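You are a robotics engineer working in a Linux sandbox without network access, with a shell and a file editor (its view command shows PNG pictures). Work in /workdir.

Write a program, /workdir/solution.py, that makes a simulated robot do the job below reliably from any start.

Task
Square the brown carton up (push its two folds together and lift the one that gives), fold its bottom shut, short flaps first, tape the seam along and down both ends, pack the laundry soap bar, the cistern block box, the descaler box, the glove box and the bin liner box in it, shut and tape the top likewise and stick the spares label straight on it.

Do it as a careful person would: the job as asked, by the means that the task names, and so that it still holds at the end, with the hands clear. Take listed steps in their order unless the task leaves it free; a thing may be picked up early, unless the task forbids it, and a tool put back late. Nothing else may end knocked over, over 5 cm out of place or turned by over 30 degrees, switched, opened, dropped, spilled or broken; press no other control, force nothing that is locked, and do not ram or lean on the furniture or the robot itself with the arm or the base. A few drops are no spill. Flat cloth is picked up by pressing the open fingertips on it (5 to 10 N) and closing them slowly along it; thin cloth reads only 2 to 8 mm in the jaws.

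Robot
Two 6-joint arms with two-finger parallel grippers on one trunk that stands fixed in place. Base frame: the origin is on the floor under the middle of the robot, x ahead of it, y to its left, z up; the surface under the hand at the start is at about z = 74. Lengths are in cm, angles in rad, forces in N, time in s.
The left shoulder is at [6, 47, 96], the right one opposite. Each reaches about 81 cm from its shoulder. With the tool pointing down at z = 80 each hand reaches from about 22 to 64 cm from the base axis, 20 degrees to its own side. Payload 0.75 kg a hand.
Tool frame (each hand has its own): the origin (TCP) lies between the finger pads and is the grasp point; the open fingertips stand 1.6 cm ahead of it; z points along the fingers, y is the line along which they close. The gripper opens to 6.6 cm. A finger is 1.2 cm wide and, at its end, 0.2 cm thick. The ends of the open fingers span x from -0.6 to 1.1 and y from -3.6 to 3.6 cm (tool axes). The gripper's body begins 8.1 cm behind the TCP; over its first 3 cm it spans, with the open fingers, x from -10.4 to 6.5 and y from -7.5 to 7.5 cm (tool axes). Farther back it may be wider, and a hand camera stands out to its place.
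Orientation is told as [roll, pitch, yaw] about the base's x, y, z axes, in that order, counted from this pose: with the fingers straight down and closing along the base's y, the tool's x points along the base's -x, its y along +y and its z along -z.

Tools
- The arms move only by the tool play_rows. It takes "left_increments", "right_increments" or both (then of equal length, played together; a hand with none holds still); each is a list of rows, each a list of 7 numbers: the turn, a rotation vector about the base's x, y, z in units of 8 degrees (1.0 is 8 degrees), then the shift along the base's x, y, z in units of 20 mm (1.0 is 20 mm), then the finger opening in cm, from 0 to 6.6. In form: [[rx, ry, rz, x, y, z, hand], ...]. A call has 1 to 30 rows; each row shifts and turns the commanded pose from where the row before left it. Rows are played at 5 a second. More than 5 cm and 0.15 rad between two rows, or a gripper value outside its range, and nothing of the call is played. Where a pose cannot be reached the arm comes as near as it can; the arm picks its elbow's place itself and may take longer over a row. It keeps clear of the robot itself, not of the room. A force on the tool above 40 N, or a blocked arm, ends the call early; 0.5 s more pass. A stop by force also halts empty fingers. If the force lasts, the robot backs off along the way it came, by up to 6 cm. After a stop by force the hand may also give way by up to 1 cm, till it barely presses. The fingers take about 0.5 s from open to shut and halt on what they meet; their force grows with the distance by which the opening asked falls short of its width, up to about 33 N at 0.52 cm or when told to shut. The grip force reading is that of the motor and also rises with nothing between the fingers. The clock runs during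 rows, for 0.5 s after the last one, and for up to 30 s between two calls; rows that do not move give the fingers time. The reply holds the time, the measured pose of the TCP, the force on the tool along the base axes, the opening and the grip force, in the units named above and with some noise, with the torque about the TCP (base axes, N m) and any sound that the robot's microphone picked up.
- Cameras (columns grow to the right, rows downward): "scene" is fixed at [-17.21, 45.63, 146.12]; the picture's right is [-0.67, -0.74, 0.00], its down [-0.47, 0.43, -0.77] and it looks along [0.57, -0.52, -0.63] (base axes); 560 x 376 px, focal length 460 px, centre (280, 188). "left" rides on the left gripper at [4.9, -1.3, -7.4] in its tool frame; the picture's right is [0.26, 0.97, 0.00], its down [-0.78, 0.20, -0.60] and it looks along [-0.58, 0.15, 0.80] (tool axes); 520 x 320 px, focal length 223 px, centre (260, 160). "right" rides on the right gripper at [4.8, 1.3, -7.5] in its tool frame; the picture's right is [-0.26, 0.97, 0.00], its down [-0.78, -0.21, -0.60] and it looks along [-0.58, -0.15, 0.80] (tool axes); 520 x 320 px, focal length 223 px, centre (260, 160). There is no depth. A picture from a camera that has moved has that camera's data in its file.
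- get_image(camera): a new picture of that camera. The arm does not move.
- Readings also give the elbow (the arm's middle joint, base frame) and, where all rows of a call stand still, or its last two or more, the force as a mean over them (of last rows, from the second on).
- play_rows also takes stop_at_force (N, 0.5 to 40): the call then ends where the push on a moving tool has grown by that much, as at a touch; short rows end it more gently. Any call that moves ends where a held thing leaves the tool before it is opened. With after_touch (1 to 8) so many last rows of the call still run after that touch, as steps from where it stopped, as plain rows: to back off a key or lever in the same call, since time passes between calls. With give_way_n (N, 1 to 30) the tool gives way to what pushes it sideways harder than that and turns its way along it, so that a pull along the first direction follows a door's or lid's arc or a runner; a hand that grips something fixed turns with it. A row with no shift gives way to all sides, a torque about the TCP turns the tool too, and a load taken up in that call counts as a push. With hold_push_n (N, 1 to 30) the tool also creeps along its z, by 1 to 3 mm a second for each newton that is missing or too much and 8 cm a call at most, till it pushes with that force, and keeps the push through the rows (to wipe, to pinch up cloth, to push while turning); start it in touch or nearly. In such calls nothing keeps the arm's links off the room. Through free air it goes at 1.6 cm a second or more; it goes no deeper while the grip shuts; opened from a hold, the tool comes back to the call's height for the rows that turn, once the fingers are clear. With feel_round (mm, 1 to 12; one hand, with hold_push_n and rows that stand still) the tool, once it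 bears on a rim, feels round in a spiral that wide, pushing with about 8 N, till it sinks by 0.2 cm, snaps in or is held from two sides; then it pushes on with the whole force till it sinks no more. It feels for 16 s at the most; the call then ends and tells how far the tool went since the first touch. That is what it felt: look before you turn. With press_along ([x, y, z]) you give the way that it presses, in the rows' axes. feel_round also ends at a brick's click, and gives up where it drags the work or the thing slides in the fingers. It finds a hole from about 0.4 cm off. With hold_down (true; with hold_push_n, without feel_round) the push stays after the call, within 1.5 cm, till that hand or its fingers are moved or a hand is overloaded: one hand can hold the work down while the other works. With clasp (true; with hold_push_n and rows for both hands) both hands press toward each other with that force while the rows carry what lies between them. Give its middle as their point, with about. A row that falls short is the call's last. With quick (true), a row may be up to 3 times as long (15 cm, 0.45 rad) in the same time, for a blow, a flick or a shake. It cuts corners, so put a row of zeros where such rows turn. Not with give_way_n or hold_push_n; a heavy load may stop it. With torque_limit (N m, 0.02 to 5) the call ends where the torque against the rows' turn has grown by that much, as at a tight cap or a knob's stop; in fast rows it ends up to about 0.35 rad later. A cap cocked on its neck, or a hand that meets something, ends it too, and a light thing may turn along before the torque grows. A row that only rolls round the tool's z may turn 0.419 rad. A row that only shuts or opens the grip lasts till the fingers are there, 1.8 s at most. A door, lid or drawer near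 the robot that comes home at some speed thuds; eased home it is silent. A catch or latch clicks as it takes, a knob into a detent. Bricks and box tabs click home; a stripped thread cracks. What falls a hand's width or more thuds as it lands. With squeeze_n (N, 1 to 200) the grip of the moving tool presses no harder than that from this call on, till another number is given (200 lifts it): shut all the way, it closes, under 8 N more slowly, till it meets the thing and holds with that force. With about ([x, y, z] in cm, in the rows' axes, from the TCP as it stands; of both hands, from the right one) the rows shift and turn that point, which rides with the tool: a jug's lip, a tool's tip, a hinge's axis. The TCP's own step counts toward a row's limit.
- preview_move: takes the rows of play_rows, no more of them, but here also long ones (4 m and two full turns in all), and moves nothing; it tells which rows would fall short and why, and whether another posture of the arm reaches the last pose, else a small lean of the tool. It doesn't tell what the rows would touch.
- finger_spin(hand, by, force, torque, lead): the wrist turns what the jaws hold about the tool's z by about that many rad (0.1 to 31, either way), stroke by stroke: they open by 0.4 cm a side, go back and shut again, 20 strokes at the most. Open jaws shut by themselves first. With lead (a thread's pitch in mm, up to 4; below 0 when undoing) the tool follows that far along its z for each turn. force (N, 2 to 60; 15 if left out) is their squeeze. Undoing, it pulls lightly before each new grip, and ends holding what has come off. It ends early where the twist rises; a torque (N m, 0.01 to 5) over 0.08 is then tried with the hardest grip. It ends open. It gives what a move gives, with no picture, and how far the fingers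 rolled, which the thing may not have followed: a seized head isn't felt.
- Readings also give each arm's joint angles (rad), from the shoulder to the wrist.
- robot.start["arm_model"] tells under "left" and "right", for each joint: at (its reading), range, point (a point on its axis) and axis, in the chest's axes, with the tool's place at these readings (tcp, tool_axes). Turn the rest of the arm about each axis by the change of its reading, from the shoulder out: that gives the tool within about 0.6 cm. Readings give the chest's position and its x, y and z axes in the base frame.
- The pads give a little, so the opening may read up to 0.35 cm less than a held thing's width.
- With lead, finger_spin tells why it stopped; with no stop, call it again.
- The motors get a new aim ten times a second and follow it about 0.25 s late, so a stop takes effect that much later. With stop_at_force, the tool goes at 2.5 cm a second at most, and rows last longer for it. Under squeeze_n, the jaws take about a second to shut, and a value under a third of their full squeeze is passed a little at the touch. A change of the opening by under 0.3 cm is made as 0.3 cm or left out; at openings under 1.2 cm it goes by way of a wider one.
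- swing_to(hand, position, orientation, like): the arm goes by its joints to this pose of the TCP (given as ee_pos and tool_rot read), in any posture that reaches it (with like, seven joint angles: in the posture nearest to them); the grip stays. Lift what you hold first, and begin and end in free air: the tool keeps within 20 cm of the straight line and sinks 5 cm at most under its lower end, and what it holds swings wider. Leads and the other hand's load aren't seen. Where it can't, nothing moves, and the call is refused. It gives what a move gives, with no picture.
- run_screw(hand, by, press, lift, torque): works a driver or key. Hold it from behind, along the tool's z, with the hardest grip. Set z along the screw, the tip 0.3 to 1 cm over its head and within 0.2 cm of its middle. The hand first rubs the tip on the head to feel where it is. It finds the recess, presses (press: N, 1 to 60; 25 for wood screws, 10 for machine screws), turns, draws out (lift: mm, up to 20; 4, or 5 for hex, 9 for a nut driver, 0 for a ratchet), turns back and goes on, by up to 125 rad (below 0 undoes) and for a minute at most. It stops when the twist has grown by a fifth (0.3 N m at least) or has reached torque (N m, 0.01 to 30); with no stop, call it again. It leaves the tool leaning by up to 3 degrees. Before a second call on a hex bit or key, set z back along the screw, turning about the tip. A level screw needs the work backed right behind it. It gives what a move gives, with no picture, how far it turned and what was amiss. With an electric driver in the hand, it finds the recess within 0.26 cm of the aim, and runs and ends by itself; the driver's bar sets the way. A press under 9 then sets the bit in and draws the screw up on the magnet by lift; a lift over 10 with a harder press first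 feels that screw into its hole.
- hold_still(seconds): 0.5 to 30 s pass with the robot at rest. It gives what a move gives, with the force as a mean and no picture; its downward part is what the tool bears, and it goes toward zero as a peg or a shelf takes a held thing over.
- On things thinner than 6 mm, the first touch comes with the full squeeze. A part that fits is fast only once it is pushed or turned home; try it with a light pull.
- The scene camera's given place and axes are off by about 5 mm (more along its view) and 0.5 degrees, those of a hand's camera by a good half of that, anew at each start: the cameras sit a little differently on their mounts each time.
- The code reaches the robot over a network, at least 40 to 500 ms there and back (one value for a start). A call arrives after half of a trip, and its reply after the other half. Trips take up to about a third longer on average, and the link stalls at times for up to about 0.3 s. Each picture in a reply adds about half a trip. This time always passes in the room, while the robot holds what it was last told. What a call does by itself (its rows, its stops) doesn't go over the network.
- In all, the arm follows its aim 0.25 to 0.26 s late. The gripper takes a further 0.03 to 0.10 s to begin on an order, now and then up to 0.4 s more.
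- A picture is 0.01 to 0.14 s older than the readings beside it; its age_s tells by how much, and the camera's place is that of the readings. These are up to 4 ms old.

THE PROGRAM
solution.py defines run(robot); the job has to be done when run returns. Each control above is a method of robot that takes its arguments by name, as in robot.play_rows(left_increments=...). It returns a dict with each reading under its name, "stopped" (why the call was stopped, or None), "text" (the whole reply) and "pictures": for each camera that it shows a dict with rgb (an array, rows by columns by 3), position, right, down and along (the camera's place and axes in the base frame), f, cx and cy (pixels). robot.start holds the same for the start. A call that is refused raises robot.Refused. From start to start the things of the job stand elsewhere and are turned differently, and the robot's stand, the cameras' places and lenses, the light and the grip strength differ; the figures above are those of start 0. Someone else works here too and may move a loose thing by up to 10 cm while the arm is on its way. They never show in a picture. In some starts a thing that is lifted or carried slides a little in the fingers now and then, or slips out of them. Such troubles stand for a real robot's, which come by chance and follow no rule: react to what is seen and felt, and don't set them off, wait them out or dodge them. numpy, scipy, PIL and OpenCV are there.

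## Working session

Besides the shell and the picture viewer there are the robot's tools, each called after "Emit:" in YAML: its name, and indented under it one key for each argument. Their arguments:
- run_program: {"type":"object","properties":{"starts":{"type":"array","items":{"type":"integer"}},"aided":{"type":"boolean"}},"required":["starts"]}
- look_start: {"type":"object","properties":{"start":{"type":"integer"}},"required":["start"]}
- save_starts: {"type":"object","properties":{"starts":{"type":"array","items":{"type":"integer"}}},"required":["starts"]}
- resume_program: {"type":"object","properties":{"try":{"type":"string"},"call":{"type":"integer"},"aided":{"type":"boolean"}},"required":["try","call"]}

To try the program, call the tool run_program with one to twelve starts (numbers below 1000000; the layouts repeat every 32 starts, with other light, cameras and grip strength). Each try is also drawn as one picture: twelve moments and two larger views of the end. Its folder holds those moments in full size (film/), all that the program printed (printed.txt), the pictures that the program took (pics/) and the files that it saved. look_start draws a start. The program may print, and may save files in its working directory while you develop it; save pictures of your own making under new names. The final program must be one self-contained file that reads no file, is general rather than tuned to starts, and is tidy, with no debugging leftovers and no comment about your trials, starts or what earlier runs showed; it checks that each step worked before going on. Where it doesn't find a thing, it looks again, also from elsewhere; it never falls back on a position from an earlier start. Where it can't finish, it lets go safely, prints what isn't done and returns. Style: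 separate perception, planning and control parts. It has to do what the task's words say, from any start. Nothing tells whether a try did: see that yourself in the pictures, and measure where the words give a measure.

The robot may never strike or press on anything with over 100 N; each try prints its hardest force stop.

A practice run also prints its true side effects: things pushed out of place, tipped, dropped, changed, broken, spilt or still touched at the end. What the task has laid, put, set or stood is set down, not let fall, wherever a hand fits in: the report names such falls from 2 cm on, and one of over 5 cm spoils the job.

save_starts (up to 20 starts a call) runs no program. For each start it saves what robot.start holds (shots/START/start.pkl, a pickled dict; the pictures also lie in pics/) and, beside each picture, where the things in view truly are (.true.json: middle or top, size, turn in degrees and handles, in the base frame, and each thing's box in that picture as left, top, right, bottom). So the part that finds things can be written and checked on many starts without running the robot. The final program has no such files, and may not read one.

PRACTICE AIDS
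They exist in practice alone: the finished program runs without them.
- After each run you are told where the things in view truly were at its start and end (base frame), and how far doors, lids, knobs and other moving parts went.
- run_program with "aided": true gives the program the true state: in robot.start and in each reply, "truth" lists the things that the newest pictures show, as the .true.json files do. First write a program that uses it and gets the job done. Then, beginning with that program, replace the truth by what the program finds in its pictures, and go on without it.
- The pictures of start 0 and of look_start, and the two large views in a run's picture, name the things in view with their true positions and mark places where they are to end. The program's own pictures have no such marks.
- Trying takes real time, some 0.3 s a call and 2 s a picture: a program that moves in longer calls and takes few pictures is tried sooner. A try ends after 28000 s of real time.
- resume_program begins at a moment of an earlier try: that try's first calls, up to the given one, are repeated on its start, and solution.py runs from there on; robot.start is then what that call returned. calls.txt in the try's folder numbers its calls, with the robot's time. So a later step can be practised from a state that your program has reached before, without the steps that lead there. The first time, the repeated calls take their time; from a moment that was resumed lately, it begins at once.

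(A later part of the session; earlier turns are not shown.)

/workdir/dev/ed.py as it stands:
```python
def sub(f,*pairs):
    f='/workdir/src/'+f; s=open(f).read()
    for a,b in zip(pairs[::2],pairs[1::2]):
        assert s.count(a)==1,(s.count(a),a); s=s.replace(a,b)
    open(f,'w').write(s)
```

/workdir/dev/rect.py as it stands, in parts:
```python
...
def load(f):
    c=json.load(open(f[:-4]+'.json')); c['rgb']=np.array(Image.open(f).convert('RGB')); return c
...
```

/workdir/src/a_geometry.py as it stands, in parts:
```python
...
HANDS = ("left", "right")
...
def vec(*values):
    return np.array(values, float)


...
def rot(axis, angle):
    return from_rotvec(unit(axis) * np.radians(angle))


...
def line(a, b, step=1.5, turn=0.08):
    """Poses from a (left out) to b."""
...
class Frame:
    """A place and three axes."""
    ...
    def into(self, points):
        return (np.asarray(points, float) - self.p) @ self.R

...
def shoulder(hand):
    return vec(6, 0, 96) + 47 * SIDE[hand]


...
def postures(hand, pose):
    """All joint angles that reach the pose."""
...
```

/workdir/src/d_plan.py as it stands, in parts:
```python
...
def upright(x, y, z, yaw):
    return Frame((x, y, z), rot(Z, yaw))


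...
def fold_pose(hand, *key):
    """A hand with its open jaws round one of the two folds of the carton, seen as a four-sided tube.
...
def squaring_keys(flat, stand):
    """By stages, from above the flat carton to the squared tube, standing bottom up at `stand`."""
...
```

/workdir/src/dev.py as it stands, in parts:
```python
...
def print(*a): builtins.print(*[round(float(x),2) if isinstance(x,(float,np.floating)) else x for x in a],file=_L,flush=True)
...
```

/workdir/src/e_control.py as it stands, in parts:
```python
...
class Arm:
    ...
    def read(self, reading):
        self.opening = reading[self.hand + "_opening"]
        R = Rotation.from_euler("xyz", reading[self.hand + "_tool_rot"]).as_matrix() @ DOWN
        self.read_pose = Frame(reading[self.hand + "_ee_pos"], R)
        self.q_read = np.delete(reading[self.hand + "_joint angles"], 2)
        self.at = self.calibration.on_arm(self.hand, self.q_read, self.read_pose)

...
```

```bash
cd /workdir; cat src/d_plan.py src/e_control.py src/f_job.py
```

```text
# ======================================================================
# Planning: the hands' paths at the carton
# ======================================================================

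HALF_LENGTH, HALF_WIDTH, WALL, FLAP = 12.2, 8.7, 10.6, 8.3


def upright(x, y, z, yaw):
    return Frame((x, y, z), rot(Z, yaw))


Folds = namedtuple("Folds", "x y z yaw opening slant roll left right pitch grip depth squeeze gap",
                   defaults=(0, 0, 0, -70, -70, 0, OPEN, 0.6, 0, 0))


def fold_pose(hand, *key):
    """A hand with its open jaws round one of the two folds of the carton, seen as a four-sided tube.

    x, y, z is the tube's middle and yaw the way from the left fold to the right one. Its
    walls stand at `opening` to each other, the lower long one at `slant`; `roll` stands it
    on end. `left` and `right` tell how steeply the hands point.
    """
    k, inward = Folds(*key), SIDE[hand][1]

    def way(angle, sign=1):
        return vec(sign * cosd(angle), 0, sind(angle))
    half = HALF_LENGTH * way(k.slant) + (HALF_WIDTH - 0.4) * way(k.slant + k.opening)
    slope, wall = (k.left, k.slant) if hand == "left" else (k.right, -k.slant - k.opening)
    z, across = way(slope, inward), inward * unit(half)
    aside = k.grip / 2 - k.depth * max(0.0, np.tan(np.radians(slope - wall)))
    p = -inward * half - k.gap * across + (k.depth - TIP) * z + aside * way(slope + 90, inward)
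    tube = Frame((k.x, k.y, k.z), rot(Z, k.yaw) @ rot(X, -k.roll))
    return tube.pose(Pose(p, tool_axes(z, -Y) @ rot(Y, -k.pitch), k.grip, k.squeeze * across))


def squaring_keys(flat, stand):
    """By stages, from above the flat carton to the squared tube, standing bottom up at `stand`."""
    def on_table(along, height, **more):
        return Folds(*flat.out((along, 0, height)), flat.yaw, **more)
    apart = on_table(0, 0.5, gap=1.0)
    ajar = on_table(-1.8, 5.7, opening=38, left=-45, right=-75, squeeze=5)
    lifted = on_table(-1, 21, opening=90, slant=-35, left=0, right=-10, grip=3, depth=1.5, squeeze=4)
    aloft = lifted._replace(x=38.5, y=stand.p[1], z=flat.p[2] + 23, yaw=-90)
    on_end = aloft._replace(roll=90, pitch=30)
    down = on_end._replace(x=stand.p[0], z=flat.p[2] + 13.5, yaw=stand.yaw + 35, right=0)
    bent = down._replace(opening=130, slant=-44, left=10, right=-10, depth=0.9, grip=4)
    loose = down._replace(opening=80, slant=-32, left=-10, right=10, squeeze=0, grip=5)
    return {
        "reach": [apart._replace(z=apart.z + 9), apart],
        "open": [apart, on_table(0, 0.5), on_table(0, 0.5, squeeze=7),
                 on_table(-0.2, 2.3, opening=12, left=-67, right=-72, squeeze=9),
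                 on_table(-0.8, 4.1, opening=25, left=-57, right=-75, squeeze=7), ajar],
        "stand": [ajar, on_table(-1, 8, opening=50, slant=-8, left=-33, right=-58, grip=3.5, depth=0.8, squeeze=5),
                  on_table(-1, 13, opening=70, slant=-25, left=-20, right=-35, grip=3, depth=1.2, squeeze=4.5),
                  lifted, aloft, on_end, down._replace(z=on_end.z), down],
        "bend": [down, bent],
        "leave": [bent, loose, loose._replace(gap=3.5), loose._replace(gap=3.5, z=down.z + 10)]}


def carry_pose(x, y, z, yaw, shear, side, grip):
    """The hand pinching, from above, the middle of a long flap of the tube whose hinges' middle is at x, y, z."""
    wall = side * HALF_WIDTH * rot(Z, shear) @ Y
    return upright(x, y, z, yaw).pose(Pose(wall + (FLAP - 1.8) * Z, DOWN, grip))


def short_flap_pose(hinge, outward, toward_arm, radius, angle, lean, grip, tilt=14, past=2.0):
    """The outer fingertip on a short flap at some angle, with the hand leaning inward."""
    def along(a):
        return Z * cosd(a) - outward * sind(a)
    z = -(along(lean) * cosd(tilt) + toward_arm * sind(tilt))
    tip = hinge + radius * along(angle) - past * toward_arm
    return Pose(tip - TIP * z - along(lean - 90) * grip / 2, tool_axes(z, toward_arm), grip)


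def wedge_pose(height, grip=OPEN, across=5.3, tilt=4):
    """Carton frame: the right hand's open fingers in the gap between the short flaps."""
    z = -Y * sind(tilt) - Z * cosd(tilt)
    return Pose(vec(0, -across, height) - TIP * z, tool_axes(z, Y), grip)


def press_pose(hand, along, inward, height, slope, sole, down=0.0, push=0.0):
    """Carton frame: an open hand from its side, by the point `sole` cm behind its lower fingertip."""
    side = SIDE[hand]
    z = -side * cosd(slope) - Z * sind(slope)
    up = Z * cosd(slope) - side * sind(slope)
    touch = X * along + side * (HALF_WIDTH - inward) + Z * height
    return Pose(touch + (sole - TIP) * z + (OPEN / 2 + 0.2 + 0.47 * sole) * up, tool_axes(z, X), OPEN,
                -down * Z - push * side)


def long_flap_pose(hand, along, radius, angle, slope, sole, down=0.0, push=0.0):
    return press_pose(hand, along, radius * sind(angle), 0.35 + radius * cosd(angle) + 0.2 * sind(angle),
                      slope, sole, down, push)


# ======================================================================
# Planning: the tape gun
# ======================================================================

# The gun's frame: origin where the handle begins, x toward the roller, y toward the roll, z up as it lies.
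ROLLER, NOSE = vec(16.2, -3.3, 0), vec(17.2, -3.3, -2.9)
GUN_BODY = np.vstack([span((-13.3, -1.1, -1.1), (0, 1.1, 1.1)).surface(), span((0, -2, -2.9), (11, 8, 2.9)).surface(),
                      span((11, -4.5, -2.9), (17.4, 0, 2.9)).surface()])
GUN_GRASP = Pose(vec(-2.7, 0, 0.1), rot(Z, 180) @ DOWN, 0.0)
GUN_IN_TOOL = Frame(-GUN_GRASP.p @ GUN_GRASP.R, GUN_GRASP.R.T)


def holding(gun, held, push=np.zeros(3)):
    """The tool's pose that puts the gun, which lies at `held` in the tool's frame, at `gun`."""
    R = gun.R @ held.R.T
    return Pose(gun.p - R @ held.p, R, 0.0, push)


def gun_raising(gun, held):
    """From lying to steep, with the nose on the table: a level gun would swivel in the jaws."""
    def at(pitch, back):
        R = gun.R @ rot(Y, pitch)
        return holding(Frame(gun.out(NOSE - back * X) - R @ NOSE, R), held)
    return sweep(at, [(0, 0), (52, 9.5 + np.clip(gun.p[0] - 36, 0, 16))], 0.8, 0.05)


def gun_swing(held):
    """Joint angles by which the hanging gun goes round the outside to the taping posture."""
    poses = [tool_axes(rot(Z, a) @ X, -Z) for a in (-100, 60)]
    return [next(q for q in postures("right", Pose(vec(34, -42, 113) + HAND_LENGTH * R[:, 2], R, 0)) if q[3] < 0)
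            for R in poses]


def roller_pose(held, along, height, lean, push_along=0.0, push_up=0.0):
    """Carton frame: the gun with its roller at a place on the seam's plane, its handle leaning toward the robot."""
    u, v = X * sind(lean) - Z * cosd(lean), X * cosd(lean) + Z * sind(lean)
    R = np.column_stack([u, v, np.cross(u, v)])
    return holding(Frame(vec(along, 0, height) - R @ ROLLER, R), held, vec(push_along, 0, push_up))


# ======================================================================
# Control
# ======================================================================

class Arm:
    """One arm: where it is meant to be, where it is read to be, and what it was told.

    The joints trail their aim by their friction and sag under their weight, so the
    aim is put ahead of the wanted pose by as much.
    """

    def __init__(self, hand, reading, calibration):
        self.hand, self.calibration = hand, calibration
        self.load, self.contact = None, np.zeros(3)
        self.slack, self.push = np.zeros(6), np.zeros(3)
        self.read(reading)
        self.grip = self.opening if reading[hand + "_grip_force"] < 3 else 0.0
        self.restart()
        self.aim = self.aim_for(self.q)

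    def read(self, reading):
        self.opening = reading[self.hand + "_opening"]
        R = Rotation.from_euler("xyz", reading[self.hand + "_tool_rot"]).as_matrix() @ DOWN
        self.read_pose = Frame(reading[self.hand + "_ee_pos"], R)
        self.q_read = np.delete(reading[self.hand + "_joint angles"], 2)
        self.at = self.calibration.on_arm(self.hand, self.q_read, self.read_pose)

    @property
    def want(self):
        return Pose(*forward(self.hand, self.q)[:2], self.grip, self.push)

    @property
    def give(self):
        """How far something holds the tool off its wanted place."""
        return self.at.p - self.want.p

    def aim_for(self, q):
        p, R, points, axes = forward(self.hand, q)
        sag = GRAVITY_SAG * np.cross(axes, p - points)[:, 2]
        bend = np.cross(axes, p + R @ self.contact - points) @ self.push / STIFFNESS
        ahead = FRICTION_LAG * self.slack + sag + bend
        p, R = forward(self.hand, q + ahead - self.calibration.offset[self.hand])[:2]
        return Frame(p - self.calibration.foot[self.hand], R)

    def row_to(self, q, grip, push=np.zeros(3)):
        self.push = push
        self.slack = np.clip(self.slack + (q - self.q) / np.radians(0.1), -1, 1)
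        aim = self.aim_for(q)
        turn, shift = to_rotvec(aim.R @ self.aim.R.T), aim.p - self.aim.p
        part = 1 / max(1, np.linalg.norm(turn) / 0.148, np.linalg.norm(shift) / 4.9)
        self.aim = Frame(self.aim.p + part * shift, from_rotvec(part * turn) @ self.aim.R)
        self.q, self.grip = q, float(np.clip(grip, 0, OPEN))
        return [*(np.degrees(part * turn) / 8).tolist(), *(part * shift / 2).tolist(), self.grip]

    def learn_offset(self):
        """In free air, what is left of the error is an error in the recorded aim."""
        twist = to_rotvec(self.at.R @ self.want.R.T)
        gain = 1.0 if np.linalg.norm(self.give) > 0.4 else 0.6
        self.aim = Frame(self.aim.p + gain * self.give, from_rotvec(gain * twist) @ self.aim.R)

    def restart(self):
        """Take the place where the arm has stopped as the wanted one."""
        q = self.q_read + self.calibration.offset[self.hand]
        self.q, self.aim = (track(self.hand, [self.at], q) or [q])[0], self.read_pose


class Body:
    """Both arms, moved along paths of poses."""

    def __init__(self, robot, world, calibration):
        self.robot, self.world = robot, world
        self.arm = {hand: Arm(hand, robot.start, calibration) for hand in HANDS}
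        self.reply = robot.start

    def take(self, reply):
        self.reply = reply
        for arm in self.arm.values():
            arm.read(reply)

    def play(self, runs, free=False, **options):
        """Play runs of (joint angles, grip) by hand; True if all of it was played."""
        length = max(len(run) for run in runs.values())
        calls = int(np.ceil(length / 30))
        for part in np.array_split(np.arange(length), calls):
            rows = {hand + "_increments": [self.arm[hand].row_to(*run[min(k, len(run) - 1)]) for k in part]
                    for hand, run in runs.items()}
            self.take(self.robot.play_rows(**rows, **options))
            if self.reply["stopped"] or "out of reach" in self.reply["text"]:
                for hand in runs:
                    self.arm[hand].restart()
                return False
        if free:
            for hand in runs:
                self.arm[hand].learn_offset()
        return True

    def follow(self, paths, **options):
        """Follow a path of poses with each named hand, at the same time."""
        runs, lead_in = {}, {hand: line(self.arm[hand].want, path[0]) for hand, path in paths.items()}
        longest = max(map(len, lead_in.values()))
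        for hand, path in paths.items():
            path = lead_in[hand] + lead_in[hand][-1:] * (longest - len(lead_in[hand])) + path[1:]
            joints = track(hand, path, self.arm[hand].q)
            if joints is None:
                raise Failure(f"the {hand} arm cannot follow its path")
            runs[hand] = [(q, pose.grip, pose.push) for q, pose in zip(joints, path)]
        return self.play(runs, **options)

    def move(self, hand, pose, step=1.5, **options):
        return self.follow({hand: line(self.arm[hand].want, pose, step)}, **options)

    def nudge(self, hand, by, step=1.5, **options):
        return self.move(hand, shifted(self.arm[hand].want, by), step, **options)

    def grip(self, hand, opening, **options):
        self.play({hand: [(self.arm[hand].q, opening, self.arm[hand].push)] * 3}, **options)
        return self.arm[hand].opening

    def wait(self, seconds):
        self.take(self.robot.hold_still(seconds=seconds))

    def room(self, hand, grip=OPEN, ignore=(), alone=False):
        other = self.arm[OTHER[hand]]
        balls = None if alone else body_balls(other.hand, other.q, other.grip, other.load)
        return Room(hand, self.world.table, self.world.obstacles(ignore), balls, grip, self.arm[hand].load)

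    def swing(self, hand, q):
        arm = self.arm[hand]
        aim = arm.aim_for(q)
        try:
            self.take(self.robot.swing_to(hand=hand, position=aim.p.tolist(), like=np.insert(q, 2, 0).tolist(),
                                          orientation=Rotation.from_matrix(aim.R @ DOWN).as_euler("xyz").tolist()))
        except self.robot.Refused:
            return False
        arm.q, arm.aim = q, aim
        return True

    def drive(self, hand, run, grip):
        """Play a run of joint angles. Rows cannot tell how a straight wrist is to bend, so a swing takes it past."""
        while run:
            bent = [abs(q[4]) > 0.22 for q in run] + [False, True]
            first = bent.index(False)
            past = bent.index(True, first)
            if past >= len(run):
                return self.play({hand: [(q, grip) for q in run]})
            if first and not self.play({hand: [(q, grip) for q in run[:first]]}):
                return False
            run = run[past:] if self.swing(hand, run[past]) else run[first:]
            if abs(run[0][4]) <= 0.22:
                return self.play({hand: [(q, grip) for q in run]})
        return True

    def travel(self, hand, path, ignore=()):
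        """Go through free air to the beginning of a path, in a posture fit for all of it."""
        arm, grip = self.arm[hand], path[0].grip
        room = self.room(hand, grip, ignore)
        for _ in range(3):
            goals = sorted(entries(hand, path), key=lambda q: np.abs(q - arm.q).sum() + 3 * (q[4] * arm.q[4] < 0))
            route = next(filter(None, (room.route(arm.q, goal) for goal in goals)), None)
            if route is None:
                raise Failure(f"the {hand} arm finds no way to where it has to go")
            run = [q for a, b in zip(route, route[1:]) for q in joint_steps(hand, a, b)]
            if self.drive(hand, run, grip) and np.linalg.norm(arm.give) < 3:
                arm.learn_offset()
                if np.abs(arm.q_read - arm.q).max() < 0.5:
                    return
            arm.restart()
        raise Failure(f"the {hand} arm is held up on its way")


# ======================================================================
# The job
# ======================================================================

class Job:
    """The steps of the job, each made of looking, planning and moving."""

    def __init__(self, robot, world, body):
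        self.robot, self.world, self.body, self.arm = robot, world, body, body.arm

    def rest(self, hand):
        self.body.travel(hand, [Pose(vec(30, 0, 104) + 46 * SIDE[hand], DOWN, OPEN)])

    def square_up(self, stand):
        flat = self.find_flat()
        paths = {stage: sweep_both(fold_pose, keys) for stage, keys in squaring_keys(flat, stand).items()}
        for hand in HANDS:
            self.body.travel(hand, sum((stage[hand] for stage in paths.values()), []))
        self.body.follow({hand: path[:-3] for hand, path in paths.pop("reach").items()}, free=True)
        for stage, path in paths.items():
            self.body.follow(path)
            self.note(stage)
            if stage == "bend":
                self.body.wait(8)

    def carry(self, goal, lift=10.0):
        """Pinch the open carton by a long flap and set it down at the goal."""
        tube = self.find_tube()
        yaw = goal.yaw + wrap(tube.yaw - goal.yaw + 45, 180) - 45
        z = tube.p[2]

        def path(*keys):
            return sweep(carry_pose, [(*p[:2], z + up, turn, tube.shear, -1, grip) for p, turn, up, grip in keys])
        reach = path((tube.p, yaw, 9, 5), (tube.p, yaw, 0, 5))
        move = path((tube.p, yaw, 0, 0), (tube.p, yaw, lift, 0), (goal.p, goal.yaw, lift, 0), (goal.p, goal.yaw, -0.1, 0))
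        self.body.travel("right", reach + move)
        self.body.follow({"right": reach}, free=True)
        self.body.grip("right", 0)
        self.body.follow({"right": move})
        self.body.grip("right", 3)
        self.body.nudge("right", 8 * Z)

    def fold_short_flap(self, end):
        tube = self.find_tube()
        lean = 25 * (end > 0)
        outward, hinge = end * tube.R @ rot(Z, tube.shear) @ X, tube.out(end * HALF_LENGTH * X)

        def path(*keys):
            return sweep(lambda *key: short_flap_pose(hinge, outward, np.cross(outward, Z) * end, *key), keys)
        pinch = path((5.5, 0, lean, 0))[0]
        over = [(5.5, 0, lean, 0), (5.5, lean, lean, 0), (5.5, 62, 58, 0), (5.5, 70, 52, OPEN), (5.5, 80, 15, OPEN),
                (5.5, 95, 0, OPEN), (5.5, 115, 0, OPEN), (5.5, 140, 0, OPEN)]
        back = path(over[-1], (5.5, 90, 0, OPEN), (5.5, 55, 0, OPEN))
        self.body.travel("right", [shifted(pinch, 7 * Z, 4 + lean / 8)] + path(*over) + back)
        self.body.move("right", shifted(pinch, 0, 4 + lean / 8))
        self.body.grip("right", 0)
        for k in zip(over, over[1:]):
            self.body.follow({"right": path(*k)})
            self.note(k[1])
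        self.body.wait(8)
        self.body.follow({"right": back})
        self.body.nudge("right", 8 * Z)
```

```bash
cd /workdir; cat src/dev.py src/devend.py src/exp.py; cat dev/b dev/dry dev/l dev/v dev/z dev/S.py; ls runs | tail -12; cat src/x0.py
```

```text
# ---- dev ----
import builtins, pickle, time, sys
np.set_printoptions(precision=2,suppress=True,linewidth=200)
_L=open('log.txt','w')
def print(*a): builtins.print(*[round(float(x),2) if isinstance(x,(float,np.floating)) else x for x in a],file=_L,flush=True)
_S=open('replies.pkl','wb')
class Spy:
    def __init__(s,r): s.r=r; s.start=r.start; s.Refused=r.Refused; s.T={}; s.n=0; s.note(r.start)
    def note(s,o):
        s.new={t['name']:t for t in o.get('truth') or []}; s.T.update(s.new)
        pickle.dump({k:v for k,v in o.items() if k!='pictures'},_S); _S.flush()
    def __getattr__(s,k):
        def f(**kw):
            o=getattr(s.r,k)(**kw); s.note(o); s.n+=1
            if k!='get_image':
                e=[l[:260] for l in o['text'].split('\n') if l and not l.startswith(('left_','right_','chest','clock','left joints','right joints','stops so'))]
                if e: print('  !',s.n,e)
            return o
        return f
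def cs(r,tag=''):
    T=r.new; c=T.get('brown carton',{})
    print(f'  C{r.n}',tag,c.get('centre'),c.get('yaw'),c.get('tilt'),' '.join(''.join(w[0] for w in n.split()[2:4])+f"={t['now']:.0f}" for n,t in sorted(T.items(),key=lambda a:a[0].split()[3:]+a[0].split()) if 'now' in t and abs(t['now'])>2.5 and 'right wall' not in n))
def st(b,tag=''):
    cs(b.robot,f"{tag} "+' '.join(f"{h[0]}{b.arm[h].give.round(1)}" for h in HANDS))
def pic(r,*cams):
    for c in cams or ('scene',): o=r.get_image(camera=c)
    return o['pictures'][c]
def stand(r):
    T=r.T; w=lambda n: T.get('brown carton'+n)
    th=[90+(r.new['brown carton'+k]['now']-90)*s for k,s in((' left wall',1),(' right wall',1),(' back wall',-1)) if 'brown carton'+k in r.new][0]
    t=w(''); sg=1 if t['centre'][2]>84 else -1; e2=rot(Z,t['yaw']+sg*th)@X
    return Frame(vec(*t['centre'][:2],t['centre'][2]+5.1)+8.7*e2,rot(Z,wrap(t['yaw'],180))),sg*(th-90)
class TW:
    table=74
    def __init__(s,r): s.r=r; s.carton=None
    def obstacles(s,ignore=()):
        o=[Block(t['centre'],rot(Z,t['yaw']),t['size']) for n,t in s.r.T.items() if 'tilt' in t and 'carton' not in n and n not in ignore]
        if s.carton is not None and 'carton' not in ignore: o.append(s.carton)
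        return o
def begin(robot):
    C=Calibration(); C.offset={'right':np.radians([-.99,-.12,.15,3.49,-.5,-.76]),'left':np.radians([-1.54,-.11,-.39,4.38,2.31,-3.63])}; C.foot={'right':vec(-.09,-.36,.03),'left':vec(.37,.17,-.05)}
    r=Spy(robot); w=TW(r); b=Body(r,w,C); pic(r); return r,w,b
def gun_true(r,b):
    """gun frame in the tool frame, from truth"""
    g=r.new['red tape gun']; T=b.arm['right'].at; h=T.into(g['handles'][0]); d=T.into(g['centre'])-h
    a=np.degrees(np.arctan2(d[2],d[0])); Rg=rot(Y,-a)@GUN_IN_TOOL.R; F=Frame(h+Rg@vec(7.25,0,0),Rg); print('  G',F.p,a,d[1])
    return F
def gun_lying(r):
    g=r.T['red tape gun']; R=rot(Z,g['yaw']); return Frame(g['handles'][0]+R@vec(7.25,0,0),R)
def roller_true(r,b,F):
    g=r.new.get('red tape gun')
    if not g: return None
    w=b.arm['right'].at.R[:,2]*-1; h=vec(*g['handles'][0]); d=unit(g['centre']-h); w=unit(w-d*(w@d)); u=rot(w,-10.3)@d; v=np.cross(w,u)
    ul=F.R.T@u; return F.into(h+23.45*u-3.3*v).round(1),round(float(np.degrees(np.arctan2(ul[0],-ul[2]))))
class TJ(Job):
    def note(s,tag=''): st(s.body,str(tag))
    def find_flat(s):
        t=s.robot.T['brown carton']; R=rot(Z,t['yaw']); return Frame(vec(*t['centre'][:2],74)+8.5*R[:,0],R)
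    def find_tube(s):
        pic(s.robot); F,sh=stand(s.robot); F.shear=sh; up=F.p[2]>90; F.p[2]=93 if up else 85
        s.world.carton=Block(vec(*F.p[:2],74+(F.p[2]+8.5-74)/2),F.R,(25+17*abs(sind(sh)),17.8,F.p[2]+8.5-74)); print('  tube',F.p,F.yaw,sh); return F
def job(robot):
    r,w,b=begin(robot); return r,w,b,TJ(r,w,b)

_run=run
def run(robot):
    import traceback
    try: _run(robot)
    except Exception as e: print('EXC',repr(e),[(f.name,f.lineno) for f in traceback.extract_tb(e.__traceback__)[1:]])
def run(robot):
    r,w,b,J=job(robot)
    J.square_up(upright(38,-10,0,-105)); J.find_tube(); J.rest('left')
    J.carry(upright(35,-6,0,5)); J.fold_short_flap(-1); J.fold_short_flap(1); J.find_tube(); cs(r)
#!/bin/bash
cd /workdir; [ "$1" = k ] || cat > src/exp.py; cat src/[a-f]_*.py src/dev.py src/exp.py src/devend.py > solution.py
#!/usr/bin/env python3
"""dry RUN K : run solution.py on an ideal robot from the K-th reply of that run (-1 = last), truth frozen"""
import sys,os,glob,pickle,runpy,numpy as np
from scipy.spatial.transform import Rotation as Ro
f=open(sorted(glob.glob(f'/workdir/runs/{sys.argv[1]}*'))[-1]+'/replies.pkl','rb'); Rs=[]
try:
    while 1: Rs.append(pickle.load(f))
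except EOFError: pass
k=int(sys.argv[2]); Rs=Rs[:k+1] if k>=0 else Rs; o={}; T={}
for x in Rs: o.update(x); T.update({t['name']:t for t in x.get('truth') or []})
o['truth']=list(T.values()); o['text']=''; o['stopped']=None
os.makedirs('/tmp/dry',exist_ok=True); os.chdir('/tmp/dry'); S=runpy.run_path('/workdir/solution.py')
class R:
    start=dict(o); Refused=RuntimeError
    def play_rows(s,**kw):
        for h in('left','right'):
            for r in kw.get(h+'_increments',[]):
                r=np.array(r); M=Ro.from_rotvec(np.radians(r[:3]*8))*Ro.from_euler('xyz',o[h+'_tool_rot']); o[h+'_tool_rot']=M.as_euler('xyz'); o[h+'_ee_pos']=o[h+'_ee_pos']+2*r[3:6]; o[h+'_opening']=r[6]
                Q=S['postures'](h,S['Pose'](o[h+'_ee_pos'],M.as_matrix()@S['DOWN'],0)); q=np.delete(o[h+'_joint angles'],2)
                if Q: o[h+'_joint angles']=np.insert(min(Q,key=lambda n:abs(n-q).sum()),2,0)
        return dict(o)
    def get_image(s,camera): return dict(truth=o['truth'],pictures={camera:None})
    def swing_to(s,hand,position,orientation,like):
        o[hand+'_ee_pos']=np.array(position); o[hand+'_tool_rot']=orientation; o[hand+'_joint angles']=like; return dict(o)
    def hold_still(s,**k): return dict(o)
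S['run'](R()); print(open('log.txt').read()[-int(sys.argv[3]) if len(sys.argv)>3 else -600:])
#!/bin/bash
d=$(ls -d /workdir/runs/* | sort -V | tail -1); echo $d $(tail -1 $d/calls.txt); cut -c1-${1:-200} $d/log.txt
#!/usr/bin/env python3
"""v [cols] [scale] [slice] : montage of the pictures of the newest run (hand pictures turned upright)"""
import sys,glob,os,json
sys.path.insert(0,'/workdir/dev')
from mont import mont
from PIL import Image
run=os.environ.get('RUN')
run=sorted(glob.glob(f'/workdir/runs/{run}*'))[-1] if run else max(glob.glob('/workdir/runs/*'),key=lambda d:int(os.path.basename(d).split('_')[0]))
f=sorted([x for x in glob.glob(run+'/pics/*.png') if '/000_' not in x],key=lambda x:int(os.path.basename(x).split('_')[0]))
cols=int(sys.argv[1]) if len(sys.argv)>1 else 3; sc=float(sys.argv[2]) if len(sys.argv)>2 else 1
if len(sys.argv)>3:
    a=sys.argv[3]
    if ':' in a: f=eval('f['+a+']')
    elif a.isalpha(): f=[x for x in f if a in os.path.basename(x)]
    elif '-' in a: lo,hi=map(int,a.split('-')); f=[x for x in f if lo<=int(os.path.basename(x).split('_')[0])<=hi]
    else: f=[x for x in f if int(os.path.basename(x).split('_')[0]) in eval('['+a+']')]
ims=[]
for x in f:
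    i=Image.open(x).convert('RGB')
    j=x[:-4]+'.json'
    if os.path.exists(j) and json.load(open(j))['down'][2]>0: i=i.rotate(180)
    ims.append(i)
print(run,len(f))
mont(ims,'/workdir/v/a.png',cols,sc,[os.path.basename(x) for x in f])
#!/usr/bin/env python3
"""z cols scale x y z r [sel]: crops of the newest run's pictures round a 3D point"""
import sys,glob,os,json,numpy as np
sys.path.insert(0,'/workdir/dev')
from mont import mont
from PIL import Image
run=os.environ.get('RUN'); run=sorted(glob.glob(f'/workdir/runs/{run}*'))[-1] if run else max(glob.glob('/workdir/runs/*'),key=lambda d:int(os.path.basename(d).split('_')[0]))
f=sorted([x for x in glob.glob(run+'/pics/*scene.png')],key=lambda x:int(os.path.basename(x).split('_')[0])); f=eval('f['+(sys.argv[7] if len(sys.argv)>7 else '1:')+']')
cols,size=int(sys.argv[1]),int(sys.argv[2]); P=np.array(sys.argv[3:6],float); r=float(sys.argv[6]); ims=[]
for x in f:
    j=json.load(open(x[:-4]+'.json')); q=np.array([j['right'],j['down'],j['along']])@(P-j['position']); u=q[:2]/q[2]*j['f']+[j['cx'],j['cy']]; h=r/q[2]*j['f']
    ims.append(Image.open(x).convert('RGB').crop((u[0]-h,u[1]-h*.8,u[0]+h,u[1]+h*.8)).resize((size,int(size*.8)),Image.BICUBIC))
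mont(ims,'/workdir/v/a.png',cols,1,[os.path.basename(x) for x in f])
import glob,pickle,time,sys,json,os
exec(''.join(open(f).read() for f in sorted(glob.glob('/workdir/src/[a-f]_*.py'))))
np.set_printoptions(precision=2,suppress=True,linewidth=200)
037_start10
038_start10
039_start10
039_start3
040_start10
040_start17
040_start3
041_start10
042_start10
043_start10
044_start10
045_start10
import numpy as np, time, json, pickle
from scipy.spatial.transform import Rotation as Rot
R0=np.diag([-1.,1,-1])
def rpy2R(r): return Rot.from_euler('xyz',r).as_matrix()@R0
def R2rpy(R): return Rot.from_matrix(R@R0).as_euler('xyz')
def unit(v):
    v=np.asarray(v,float); return v/np.linalg.norm(v)
def camtool(st,h):
    R=rpy2R(st[h+'_tool_rot']); p=np.array(st[h+'_ee_pos']); c=st['pictures'][h]
    return R.T@(c['position']-p), R.T@np.array([c['right'],c['down'],c['along']]).T
def look(robot,h,eye,at,down,tag):
    cp,cR=camtool(robot.start,h)
    a=unit(np.array(at,float)-eye); r=unit(np.cross(down,a)); d=np.cross(a,r)
    R=Rot.from_matrix(np.array([r,d,a]).T@cR.T).as_matrix()
    p=np.array(eye)-R@cp
    t=time.time()
    try:
        o=robot.swing_to(hand=h,position=p.tolist(),orientation=R2rpy(R).tolist())
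    except robot.Refused as e:
        print(tag,'refused',e); return
    print(tag,'want',p.round(2),R2rpy(R).round(3),'got',o[h+'_ee_pos'],o[h+'_tool_rot'],o['clock'],time.time()-t)
    t=time.time()
    o=robot.get_image(camera=h)
    print('img',time.time()-t,list(o.keys()))
    return o
def run(robot):
    print(robot.start.keys())
    print([a for a in dir(robot) if not a.startswith('_')])
    t=time.time()
    o=robot.play_rows(left_increments=[[0,0,0,0,1,1,6.6]]*5,right_increments=[[0,0,0,0,0,1,6.6]]*5)
    print(o['text'],o.keys(),o['pictures'].keys(),time.time()-t)
    print(json.dumps(o.get('truth')))
    up=[0,0,1]
    look(robot,'right',[42,-12,108],[72,-10,88],up,'leaf')
    look(robot,'right',[54,-20,107],[76,-18,94],up,'leaf2')
    look(robot,'right',[52,-4,107],[74,0,94],up,'leaf3')
    look(robot,'right',[50,-18,97],[70,-16,82],up,'leaf4')
    look(robot,'right',[48,-4,97],[68,0,82],up,'leaf5')
    o=look(robot,'right',[45,-52,104],[48,-52,77],[1,0,0],'gun')
    print(o['text']); print(json.dumps(o.get('truth')))
    look(robot,'right',[56,-50,95],[60,-50,77],[1,0,0],'gun2')
    look(robot,'right',[56,-36,92],[58,-50,77],up,'gun3')
    look(robot,'right',[56,-66,90],[58,-50,77],up,'gun4')
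    look(robot,'left',[44,24,96],[57,21,80],up,'label')
    look(robot,'left',[52,38,92],[57,21,80],up,'label2')
    look(robot,'left',[28,22,87],[36,8,75],up,'fold')
    print(robot.preview_move(left_increments=[[0,0,0,30,0,0,6.6]])['text'])
    print(robot.hold_still(seconds=1)['text'])
```

View /workdir/start0/pics/000_scene.png

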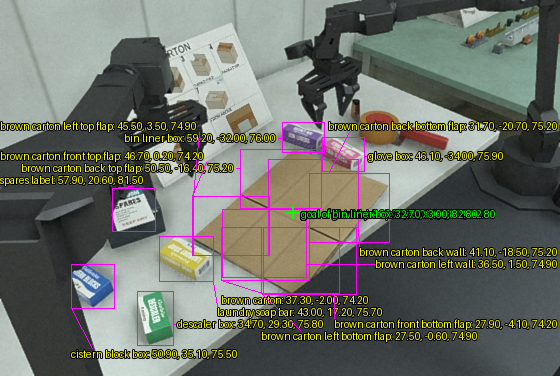

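```bash
cd /workdir; cat > /tmp/t1.py <<'E'
exec(open('/workdir/dev/S.py').read())
def flat_of(n):
    T={t['name']:t for t in json.load(open(f'/workdir/shots/{n}/pics/000_scene.true.json'))['things']}
    t=T['brown carton']; R=rot(Z,t['yaw']); return Frame(vec(*t['centre'][:2],74)+8.5*R[:,0],R)
flat=flat_of(10); print(flat.p,flat.yaw)
for stage,keys in squaring_keys(flat,upright(38,-10,0,-105)).items():
    for k in keys:
        out=[]
        for h in HANDS:
            P=fold_pose(h,*k); w=np.linalg.norm(P.p-20*P.R[:,2]-shoulder(h)); out.append(f"{h[0]} {P.p.round(0)} w{w:.0f} {[q.round(1).tolist() for q in postures(h,P)]}")
        print(stage,*out)
E
python3 /tmp/t1.py
```

```text
[ 39.63 -21.    74.  ] -81.0
reach l [37. -2. 86.] w53 [[1.0, 0.7, 1.2, 0.2, 0.9, 1.0]] r [ 43. -40.  86.] w39 [[0.0, 0.3, 2.0, 0.4, 1.0, -0.4], [0.0, 0.3, 2.0, -2.7, -1.0, 2.8]]
reach l [37. -2. 77.] w52 [[1.0, 0.9, 1.3, 0.2, 0.7, 1.0], [1.0, 0.9, 1.3, -2.9, -0.7, -2.2]] r [ 43. -40.  77.] w38 [[0.0, 0.5, 2.0, 0.5, 0.8, -0.5], [0.0, 0.5, 2.0, -2.6, -0.8, 2.6]]
open l [37. -2. 77.] w52 [[1.0, 0.9, 1.3, 0.2, 0.7, 1.0], [1.0, 0.9, 1.3, -2.9, -0.7, -2.2]] r [ 43. -40.  77.] w38 [[0.0, 0.5, 2.0, 0.5, 0.8, -0.5], [0.0, 0.5, 2.0, -2.6, -0.8, 2.6]]
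open l [37. -3. 77.] w53 [[1.0, 0.9, 1.2, 0.2, 0.7, 1.0]] r [ 42. -39.  77.] w38 [[0.0, 0.5, 2.0, 0.5, 0.7, -0.5], [0.0, 0.5, 2.0, -2.6, -0.7, 2.6]]
open l [37. -3. 77.] w53 [[1.0, 0.9, 1.2, 0.2, 0.7, 1.0]] r [ 42. -39.  77.] w38 [[0.0, 0.5, 2.0, 0.5, 0.7, -0.5], [0.0, 0.5, 2.0, -2.6, -0.7, 2.6]]
open l [37. -3. 77.] w52 [[1.0, 0.9, 1.3, 0.3, 0.7, 0.9], [1.0, 0.9, 1.3, -2.9, -0.7, -2.2]] r [ 42. -38.  80.] w38 [[0.1, 0.4, 2.0, 0.4, 0.8, -0.4], [0.1, 0.4, 2.0, -2.7, -0.8, 2.7]]
open l [37. -3. 77.] w49 [[0.9, 0.8, 1.5, 0.6, 0.4, 0.6], [0.9, 0.8, 1.5, -2.5, -0.4, -2.6]] r [ 42. -37.  83.] w38 [[0.1, 0.3, 2.0, 0.3, 0.9, -0.2], [0.1, 0.3, 2.0, -2.8, -0.9, 2.9]]
open l [37. -2. 78.] w46 [[0.9, 0.8, 1.6, 1.5, 0.4, -0.3], [0.9, 0.8, 1.6, -1.7, -0.4, 2.9]] r [ 42. -35.  87.] w39 [[0.2, 0.2, 2.0, 0.3, 1.0, -0.2]]
stand l [37. -2. 78.] w46 [[0.9, 0.8, 1.6, 1.5, 0.4, -0.3], [0.9, 0.8, 1.6, -1.7, -0.4, 2.9]] r [ 42. -35.  87.] w39 [[0.2, 0.2, 2.0, 0.3, 1.0, -0.2]]
stand l [37. -2. 80.] w43 [[0.9, 0.7, 1.7, 2.0, 0.5, -0.8], [0.9, 0.7, 1.7, -1.1, -0.5, 2.3]] r [ 42. -37.  87.] w39 [[-0.0, 0.3, 1.9, 0.6, 1.1, -0.5], [-0.0, 0.3, 1.9, -2.5, -1.1, 2.6]]
stand l [37. -3. 88.] w42 [[0.9, 0.6, 1.8, 2.2, 0.7, -1.0], [0.9, 0.6, 1.8, -0.9, -0.7, 2.2]] r [ 42. -36.  89.] w39 [[-0.1, 0.4, 1.9, 0.9, 1.3, -0.8], [-0.1, 0.4, 1.9, -2.2, -1.3, 2.4]]
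stand l [37. -5. 96.] w43 [[0.9, 0.6, 1.8, 2.4, 0.9, -1.1], [0.9, 0.6, 1.8, -0.7, -0.9, 2.0]] r [ 42. -35.  95.] w40 [[-0.2, 0.5, 1.9, 1.2, 1.7, -0.9], [-0.2, 0.5, 1.9, -1.9, -1.7, 2.3]]
stand l [38.  5. 98.] w39 [[0.6, 0.5, 1.9, 2.0, 1.2, -0.9], [0.6, 0.5, 1.9, -1.1, -1.2, 2.2]] r [ 38. -25.  97.] w33 [[0.1, 0.3, 2.2, 1.5, 1.4, -0.9], [0.1, 0.3, 2.2, -1.6, -1.4, 2.3]]
stand l [39.  5. 97.] w43 [[0.6, 0.3, 1.8, 1.3, 0.8, 1.3], [0.6, 0.3, 1.8, -1.8, -0.8, -1.8]] r [ 38. -25.  97.] w37 [[0.1, 0.2, 2.0, 1.1, 1.3, 1.0], [0.1, 0.2, 2.0, -2.0, -1.3, -2.1]]
stand l [34.  4. 97.] w36 [[0.9, 0.1, 2.1, 1.9, 0.3, 1.1], [0.9, 0.1, 2.1, -1.3, -0.3, -2.0]] r [ 42. -24.  97.] w44 [[0.2, 0.4, 1.7, 1.0, 1.5, 1.0], [0.2, 0.4, 1.7, -2.1, -1.5, -2.1]]
stand l [34.  4. 88.] w34 [[0.9, 0.4, 2.1, 2.5, 0.5, 0.4], [0.9, 0.4, 2.1, -0.7, -0.5, -2.7]] r [ 42. -24.  88.] w43 [[0.2, 0.6, 1.8, 1.1, 1.3, 0.8], [0.2, 0.6, 1.8, -2.1, -1.3, -2.3]]
bend l [34.  4. 88.] w34 [[0.9, 0.4, 2.1, 2.5, 0.5, 0.4], [0.9, 0.4, 2.1, -0.7, -0.5, -2.7]] r [ 42. -24.  88.] w43 [[0.2, 0.6, 1.8, 1.1, 1.3, 0.8], [0.2, 0.6, 1.8, -2.1, -1.3, -2.3]]
bend l [35. -0. 88.] w38 [] r [ 40. -20.  88.] w44 [[0.3, 0.6, 1.7, 1.0, 1.4, 0.8], [0.3, 0.6, 1.7, -2.1, -1.4, -2.3]]
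leave l [35. -0. 88.] w38 [] r [ 40. -20.  88.] w44 [[0.3, 0.6, 1.7, 1.0, 1.4, 0.8], [0.3, 0.6, 1.7, -2.1, -1.4, -2.3]]
leave l [35.  5. 88.] w36 [[0.8, 0.4, 2.1, 2.0, 0.6, 0.7], [0.8, 0.4, 2.1, -1.1, -0.6, -2.5]] r [ 43. -25.  88.] w41 [[0.1, 0.5, 1.9, 1.2, 1.2, 0.8], [0.1, 0.5, 1.9, -2.0, -1.2, -2.3]]
leave l [34.  9. 88.] w32 [[0.7, 0.3, 2.2, 2.0, 0.7, 0.6], [0.7, 0.3, 2.2, -1.1, -0.7, -2.5]] r [ 44. -28.  88.] w41 [[0.0, 0.5, 1.8, 1.1, 1.3, 0.8], [0.0, 0.5, 1.8, -2.0, -1.3, -2.3]]
leave l [34.  9. 98.] w34 [[0.7, 0.1, 2.1, 1.6, 0.6, 1.2], [0.7, 0.1, 2.1, -1.6, -0.6, -2.0]] r [ 44. -28.  98.] w43 [[0.0, 0.3, 1.8, 1.0, 1.4, 1.1], [0.0, 0.3, 1.8, -2.1, -1.4, -2.1]]
```

```bash
cd /workdir; cat >> dev/S.py <<'E'
def things(n):
    T={}
    for c in ('left','right','scene'): T.update({t['name']:t for t in json.load(open(f'/workdir/shots/{n}/pics/000_{c}.true.json'))['things']})
    return T
def flat_of(n):
    t=things(n)['brown carton']; R=rot(Z,t['yaw']); return Frame(vec(*t['centre'][:2],74)+8.5*R[:,0],R)
E
cat > /tmp/t2.py <<'E'
exec(open('/workdir/dev/S.py').read())
print({k:list(v.keys()) for k,v in things(3).items() if 'flap' not in k and 'wall' not in k})
im=np.full((4*250,8*190,3),255,np.uint8)
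for n in range(32):
    T=things(n); ox,oy=(n%8)*190,(n//8)*250
    def px(p): return (int(ox+ (85-p[0])*2.2+5) if 0 else int(ox+(p[0]-10)*2.3), int(oy+ (58-p[1])*1.9))
    def box(c,yaw,s,col):
        R=rot(Z,yaw); P=[px(vec(*c[:2],0)+R@vec(a*s[0]/2,b*s[1]/2,0)) for a,b in((1,1),(1,-1),(-1,-1),(-1,1))]; cv2.polylines(im,[np.array(P)],True,col,1)
    f=flat_of(n); box(f.p,f.yaw,(41,27.2),(30,90,160)); box((38,-6),0,(24.8,17.8),(200,200,200))
    for k,t in T.items():
        if 'carton' in k or 'size' not in t: continue
        col={'laundry':(0,200,220),'cistern':(255,0,0),'descaler':(0,160,0),'glove':(180,120,255),'bin':(160,0,120),'red':(0,0,255)}.get(k.split()[0],(0,0,0))
        box(t['centre'],t.get('yaw',0),t['size'],col)
    cv2.line(im,px((17.7,55)),px((17.7,-70)),(0,0,0)); cv2.putText(im,str(n),(ox+20,oy+18),0,0.5,(0,0,0))
cv2.imwrite('/workdir/v/a.png',im)
E
python3 /tmp/t2.py
```

```text
{'brown carton': ['name', 'centre', 'size', 'yaw', 'tilt', 'foot_top_z'], 'laundry soap bar': ['name', 'centre', 'size', 'yaw', 'tilt', 'foot_top_z', 'box'], 'brown carton inside': ['name', 'top', 'size', 'yaw'], 'cistern block box': ['name', 'centre', 'size', 'yaw', 'tilt', 'foot_top_z', 'box'], 'descaler box': ['name', 'centre', 'size', 'yaw', 'tilt', 'foot_top_z', 'box'], 'glove box': ['name', 'centre', 'size', 'yaw', 'tilt', 'foot_top_z', 'box'], 'bin liner box': ['name', 'centre', 'size', 'yaw', 'tilt', 'foot_top_z', 'box'], 'spares label': ['name', 'centre', 'size', 'yaw', 'tilt', 'foot_top_z', 'box'], 'label feeder': ['name', 'centre', 'size', 'yaw', 'tilt', 'foot_top_z', 'box']}Traceback (most recent call last):
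  File "/tmp/t2.py", line 9, in <module>
    f=flat_of(n); box(f.p,f.yaw,(41,27.2),(30,90,160)); box((38,-6),0,(24.8,17.8),(200,200,200))
  File "<string>", line 9, in flat_of
KeyError: 'brown carton'
```

View /workdir/v/a.png

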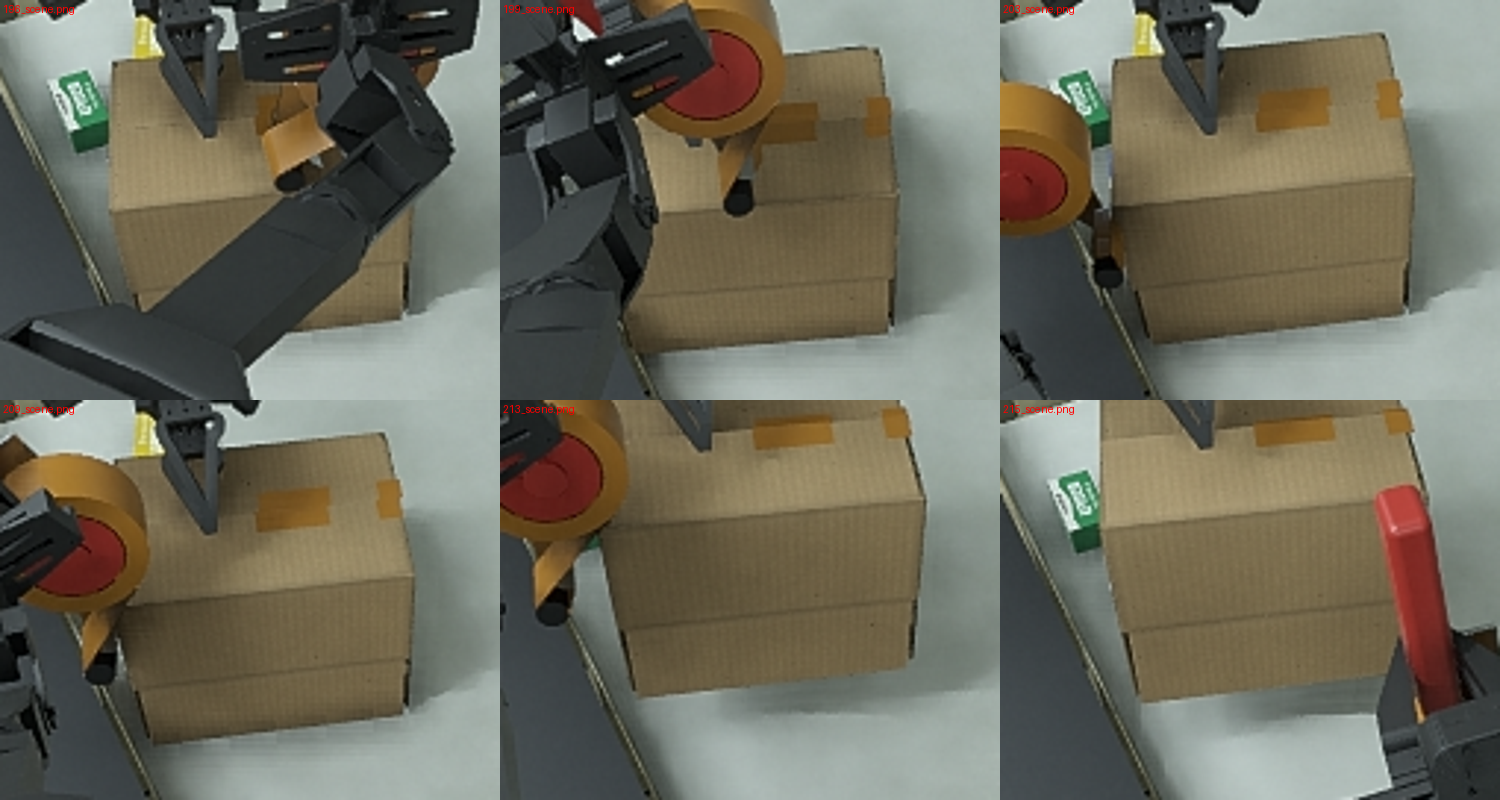

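```bash
cd /workdir; python3 - <<'E'
exec(open('/workdir/dev/S.py').read())
for n in range(32):
    T=things(n)
    if 'brown carton' not in T: print(n,[(k,t.get('centre') or t.get('top'),t.get('yaw')) for k,t in T.items() if 'carton' in k][:3])
T=things(10); F=flat_of(10); print([(k,F.into(t.get('centre') or t.get('top')).round(1).tolist(),t.get('yaw')) for k,t in T.items() if 'carton' in k])
print(sorted({k for n in range(32) for k in things(n) if 'carton' not in k}))
E
```

```text
2 [('brown carton inside', [38.8, -2.5, 82.8], -90.0), ('brown carton left bottom flap', [34.3, 1.0, 74.9], None), ('brown carton left wall', [43.5, 1.0, 74.9], None)]
7 [('brown carton inside', [31.7, -3.4, 82.8], -102.0), ('brown carton back wall', [32.8, -21.0, 75.2], None), ('brown carton left bottom flap', [28.1, 0.9, 74.9], None)]
8 [('brown carton inside', [26.2, -8.6, 82.8], -87.0), ('brown carton back top flap', [41.4, -24.9, 75.2], None), ('brown carton back wall', [31.8, -25.4, 75.2], None)]
12 [('brown carton inside', [35.7, -7.0, 82.8], -103.0), ('brown carton back top flap', [45.9, -26.7, 75.2], None), ('brown carton back wall', [36.5, -24.6, 75.2], None)]
13 [('brown carton inside', [39.0, 0.3, 82.8], -95.0), ('brown carton back bottom flap', [32.8, -16.2, 75.2], None), ('brown carton back wall', [42.4, -17.0, 75.2], None)]
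23 [('brown carton inside', [37.1, -7.8, 82.8], -101.0), ('brown carton back wall', [38.5, -25.3, 75.2], None), ('brown carton left bottom flap', [33.3, -3.5, 74.9], None)]
25 [('brown carton inside', [48.8, -3.2, 82.8], -177.0), ('brown carton back top flap', [32.5, -18.3, 75.2], None), ('brown carton back wall', [32.1, -8.7, 75.2], None)]
27 [('brown carton inside', [36.1, -0.2, 82.8], -86.0), ('brown carton back bottom flap', [32.3, -17.5, 75.2], None), ('brown carton front bottom flap', [31.2, -0.5, 74.2], None)]
28 [('brown carton inside', [33.8, -12.5, 82.8], -90.0), ('brown carton back wall', [38.5, -29.5, 75.2], None), ('brown carton back top flap', [48.1, -29.5, 75.2], None)]
29 [('brown carton inside', [40.5, -7.0, 82.8], -92.0), ('brown carton back bottom flap', [35.0, -23.9, 75.2], None), ('brown carton back wall', [44.7, -24.2, 75.2], None)]
30 [('brown carton inside', [37.8, -14.4, 82.8], -95.0), ('brown carton back bottom flap', [31.4, -30.9, 75.2], None), ('brown carton back wall', [41.0, -31.7, 75.2], None)]
[('brown carton', [-8.5, 0.0, 0.2], -81.0), ('brown carton inside', [-8.5, -4.8, 8.8], -81.0), ('brown carton back bottom flap', [8.4, -9.8, 1.2], None), ('brown carton back wall', [8.4, -0.0, 1.2], None), ('brown carton front bottom flap', [-8.6, -9.7, 0.2], None), ('brown carton left bottom flap', [-12.1, -9.3, 0.9], None), ('brown carton left wall', [-12.1, -0.0, 0.9], None), ('brown carton back top flap', [8.5, 9.6, 1.2], None), ('brown carton front top flap', [-8.5, 9.6, 0.2], None), ('brown carton left top flap', [-12.0, 9.3, 0.9], None)]
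['bin liner box', 'cistern block box', 'descaler box', 'glove box', 'label feeder', 'laundry soap bar', 'red tape gun', 'spares label']
```

```bash
cd /workdir; PYTHONPATH=dev python3 - <<'E'
from ed import sub
sub('dev/S.py',"t=things(n)['brown carton']; R=rot(Z,t['yaw']); return Frame(vec(*t['centre'][:2],74)+8.5*R[:,0],R)","t=things(n)['brown carton inside']; R=rot(Z,t['yaw']); return Frame(vec(*t['top'][:2],74)+R@vec(8.5,4.8,0),R)")
E
sed -i '2d' /tmp/t2.py; python3 /tmp/t2.py
```

```text
Traceback (most recent call last):
  File "<stdin>", line 2, in <module>
  File "/workdir/dev/ed.py", line 2, in sub
    f='/workdir/src/'+f; s=open(f).read()
                           ~~~~^^^
FileNotFoundError: [Errno 2] No such file or directory: '/workdir/src/dev/S.py'
Traceback (most recent call last):
  File "/tmp/t2.py", line 8, in <module>
    f=flat_of(n); box(f.p,f.yaw,(41,27.2),(30,90,160)); box((38,-6),0,(24.8,17.8),(200,200,200))
  File "<string>", line 9, in flat_of
KeyError: 'brown carton'
```

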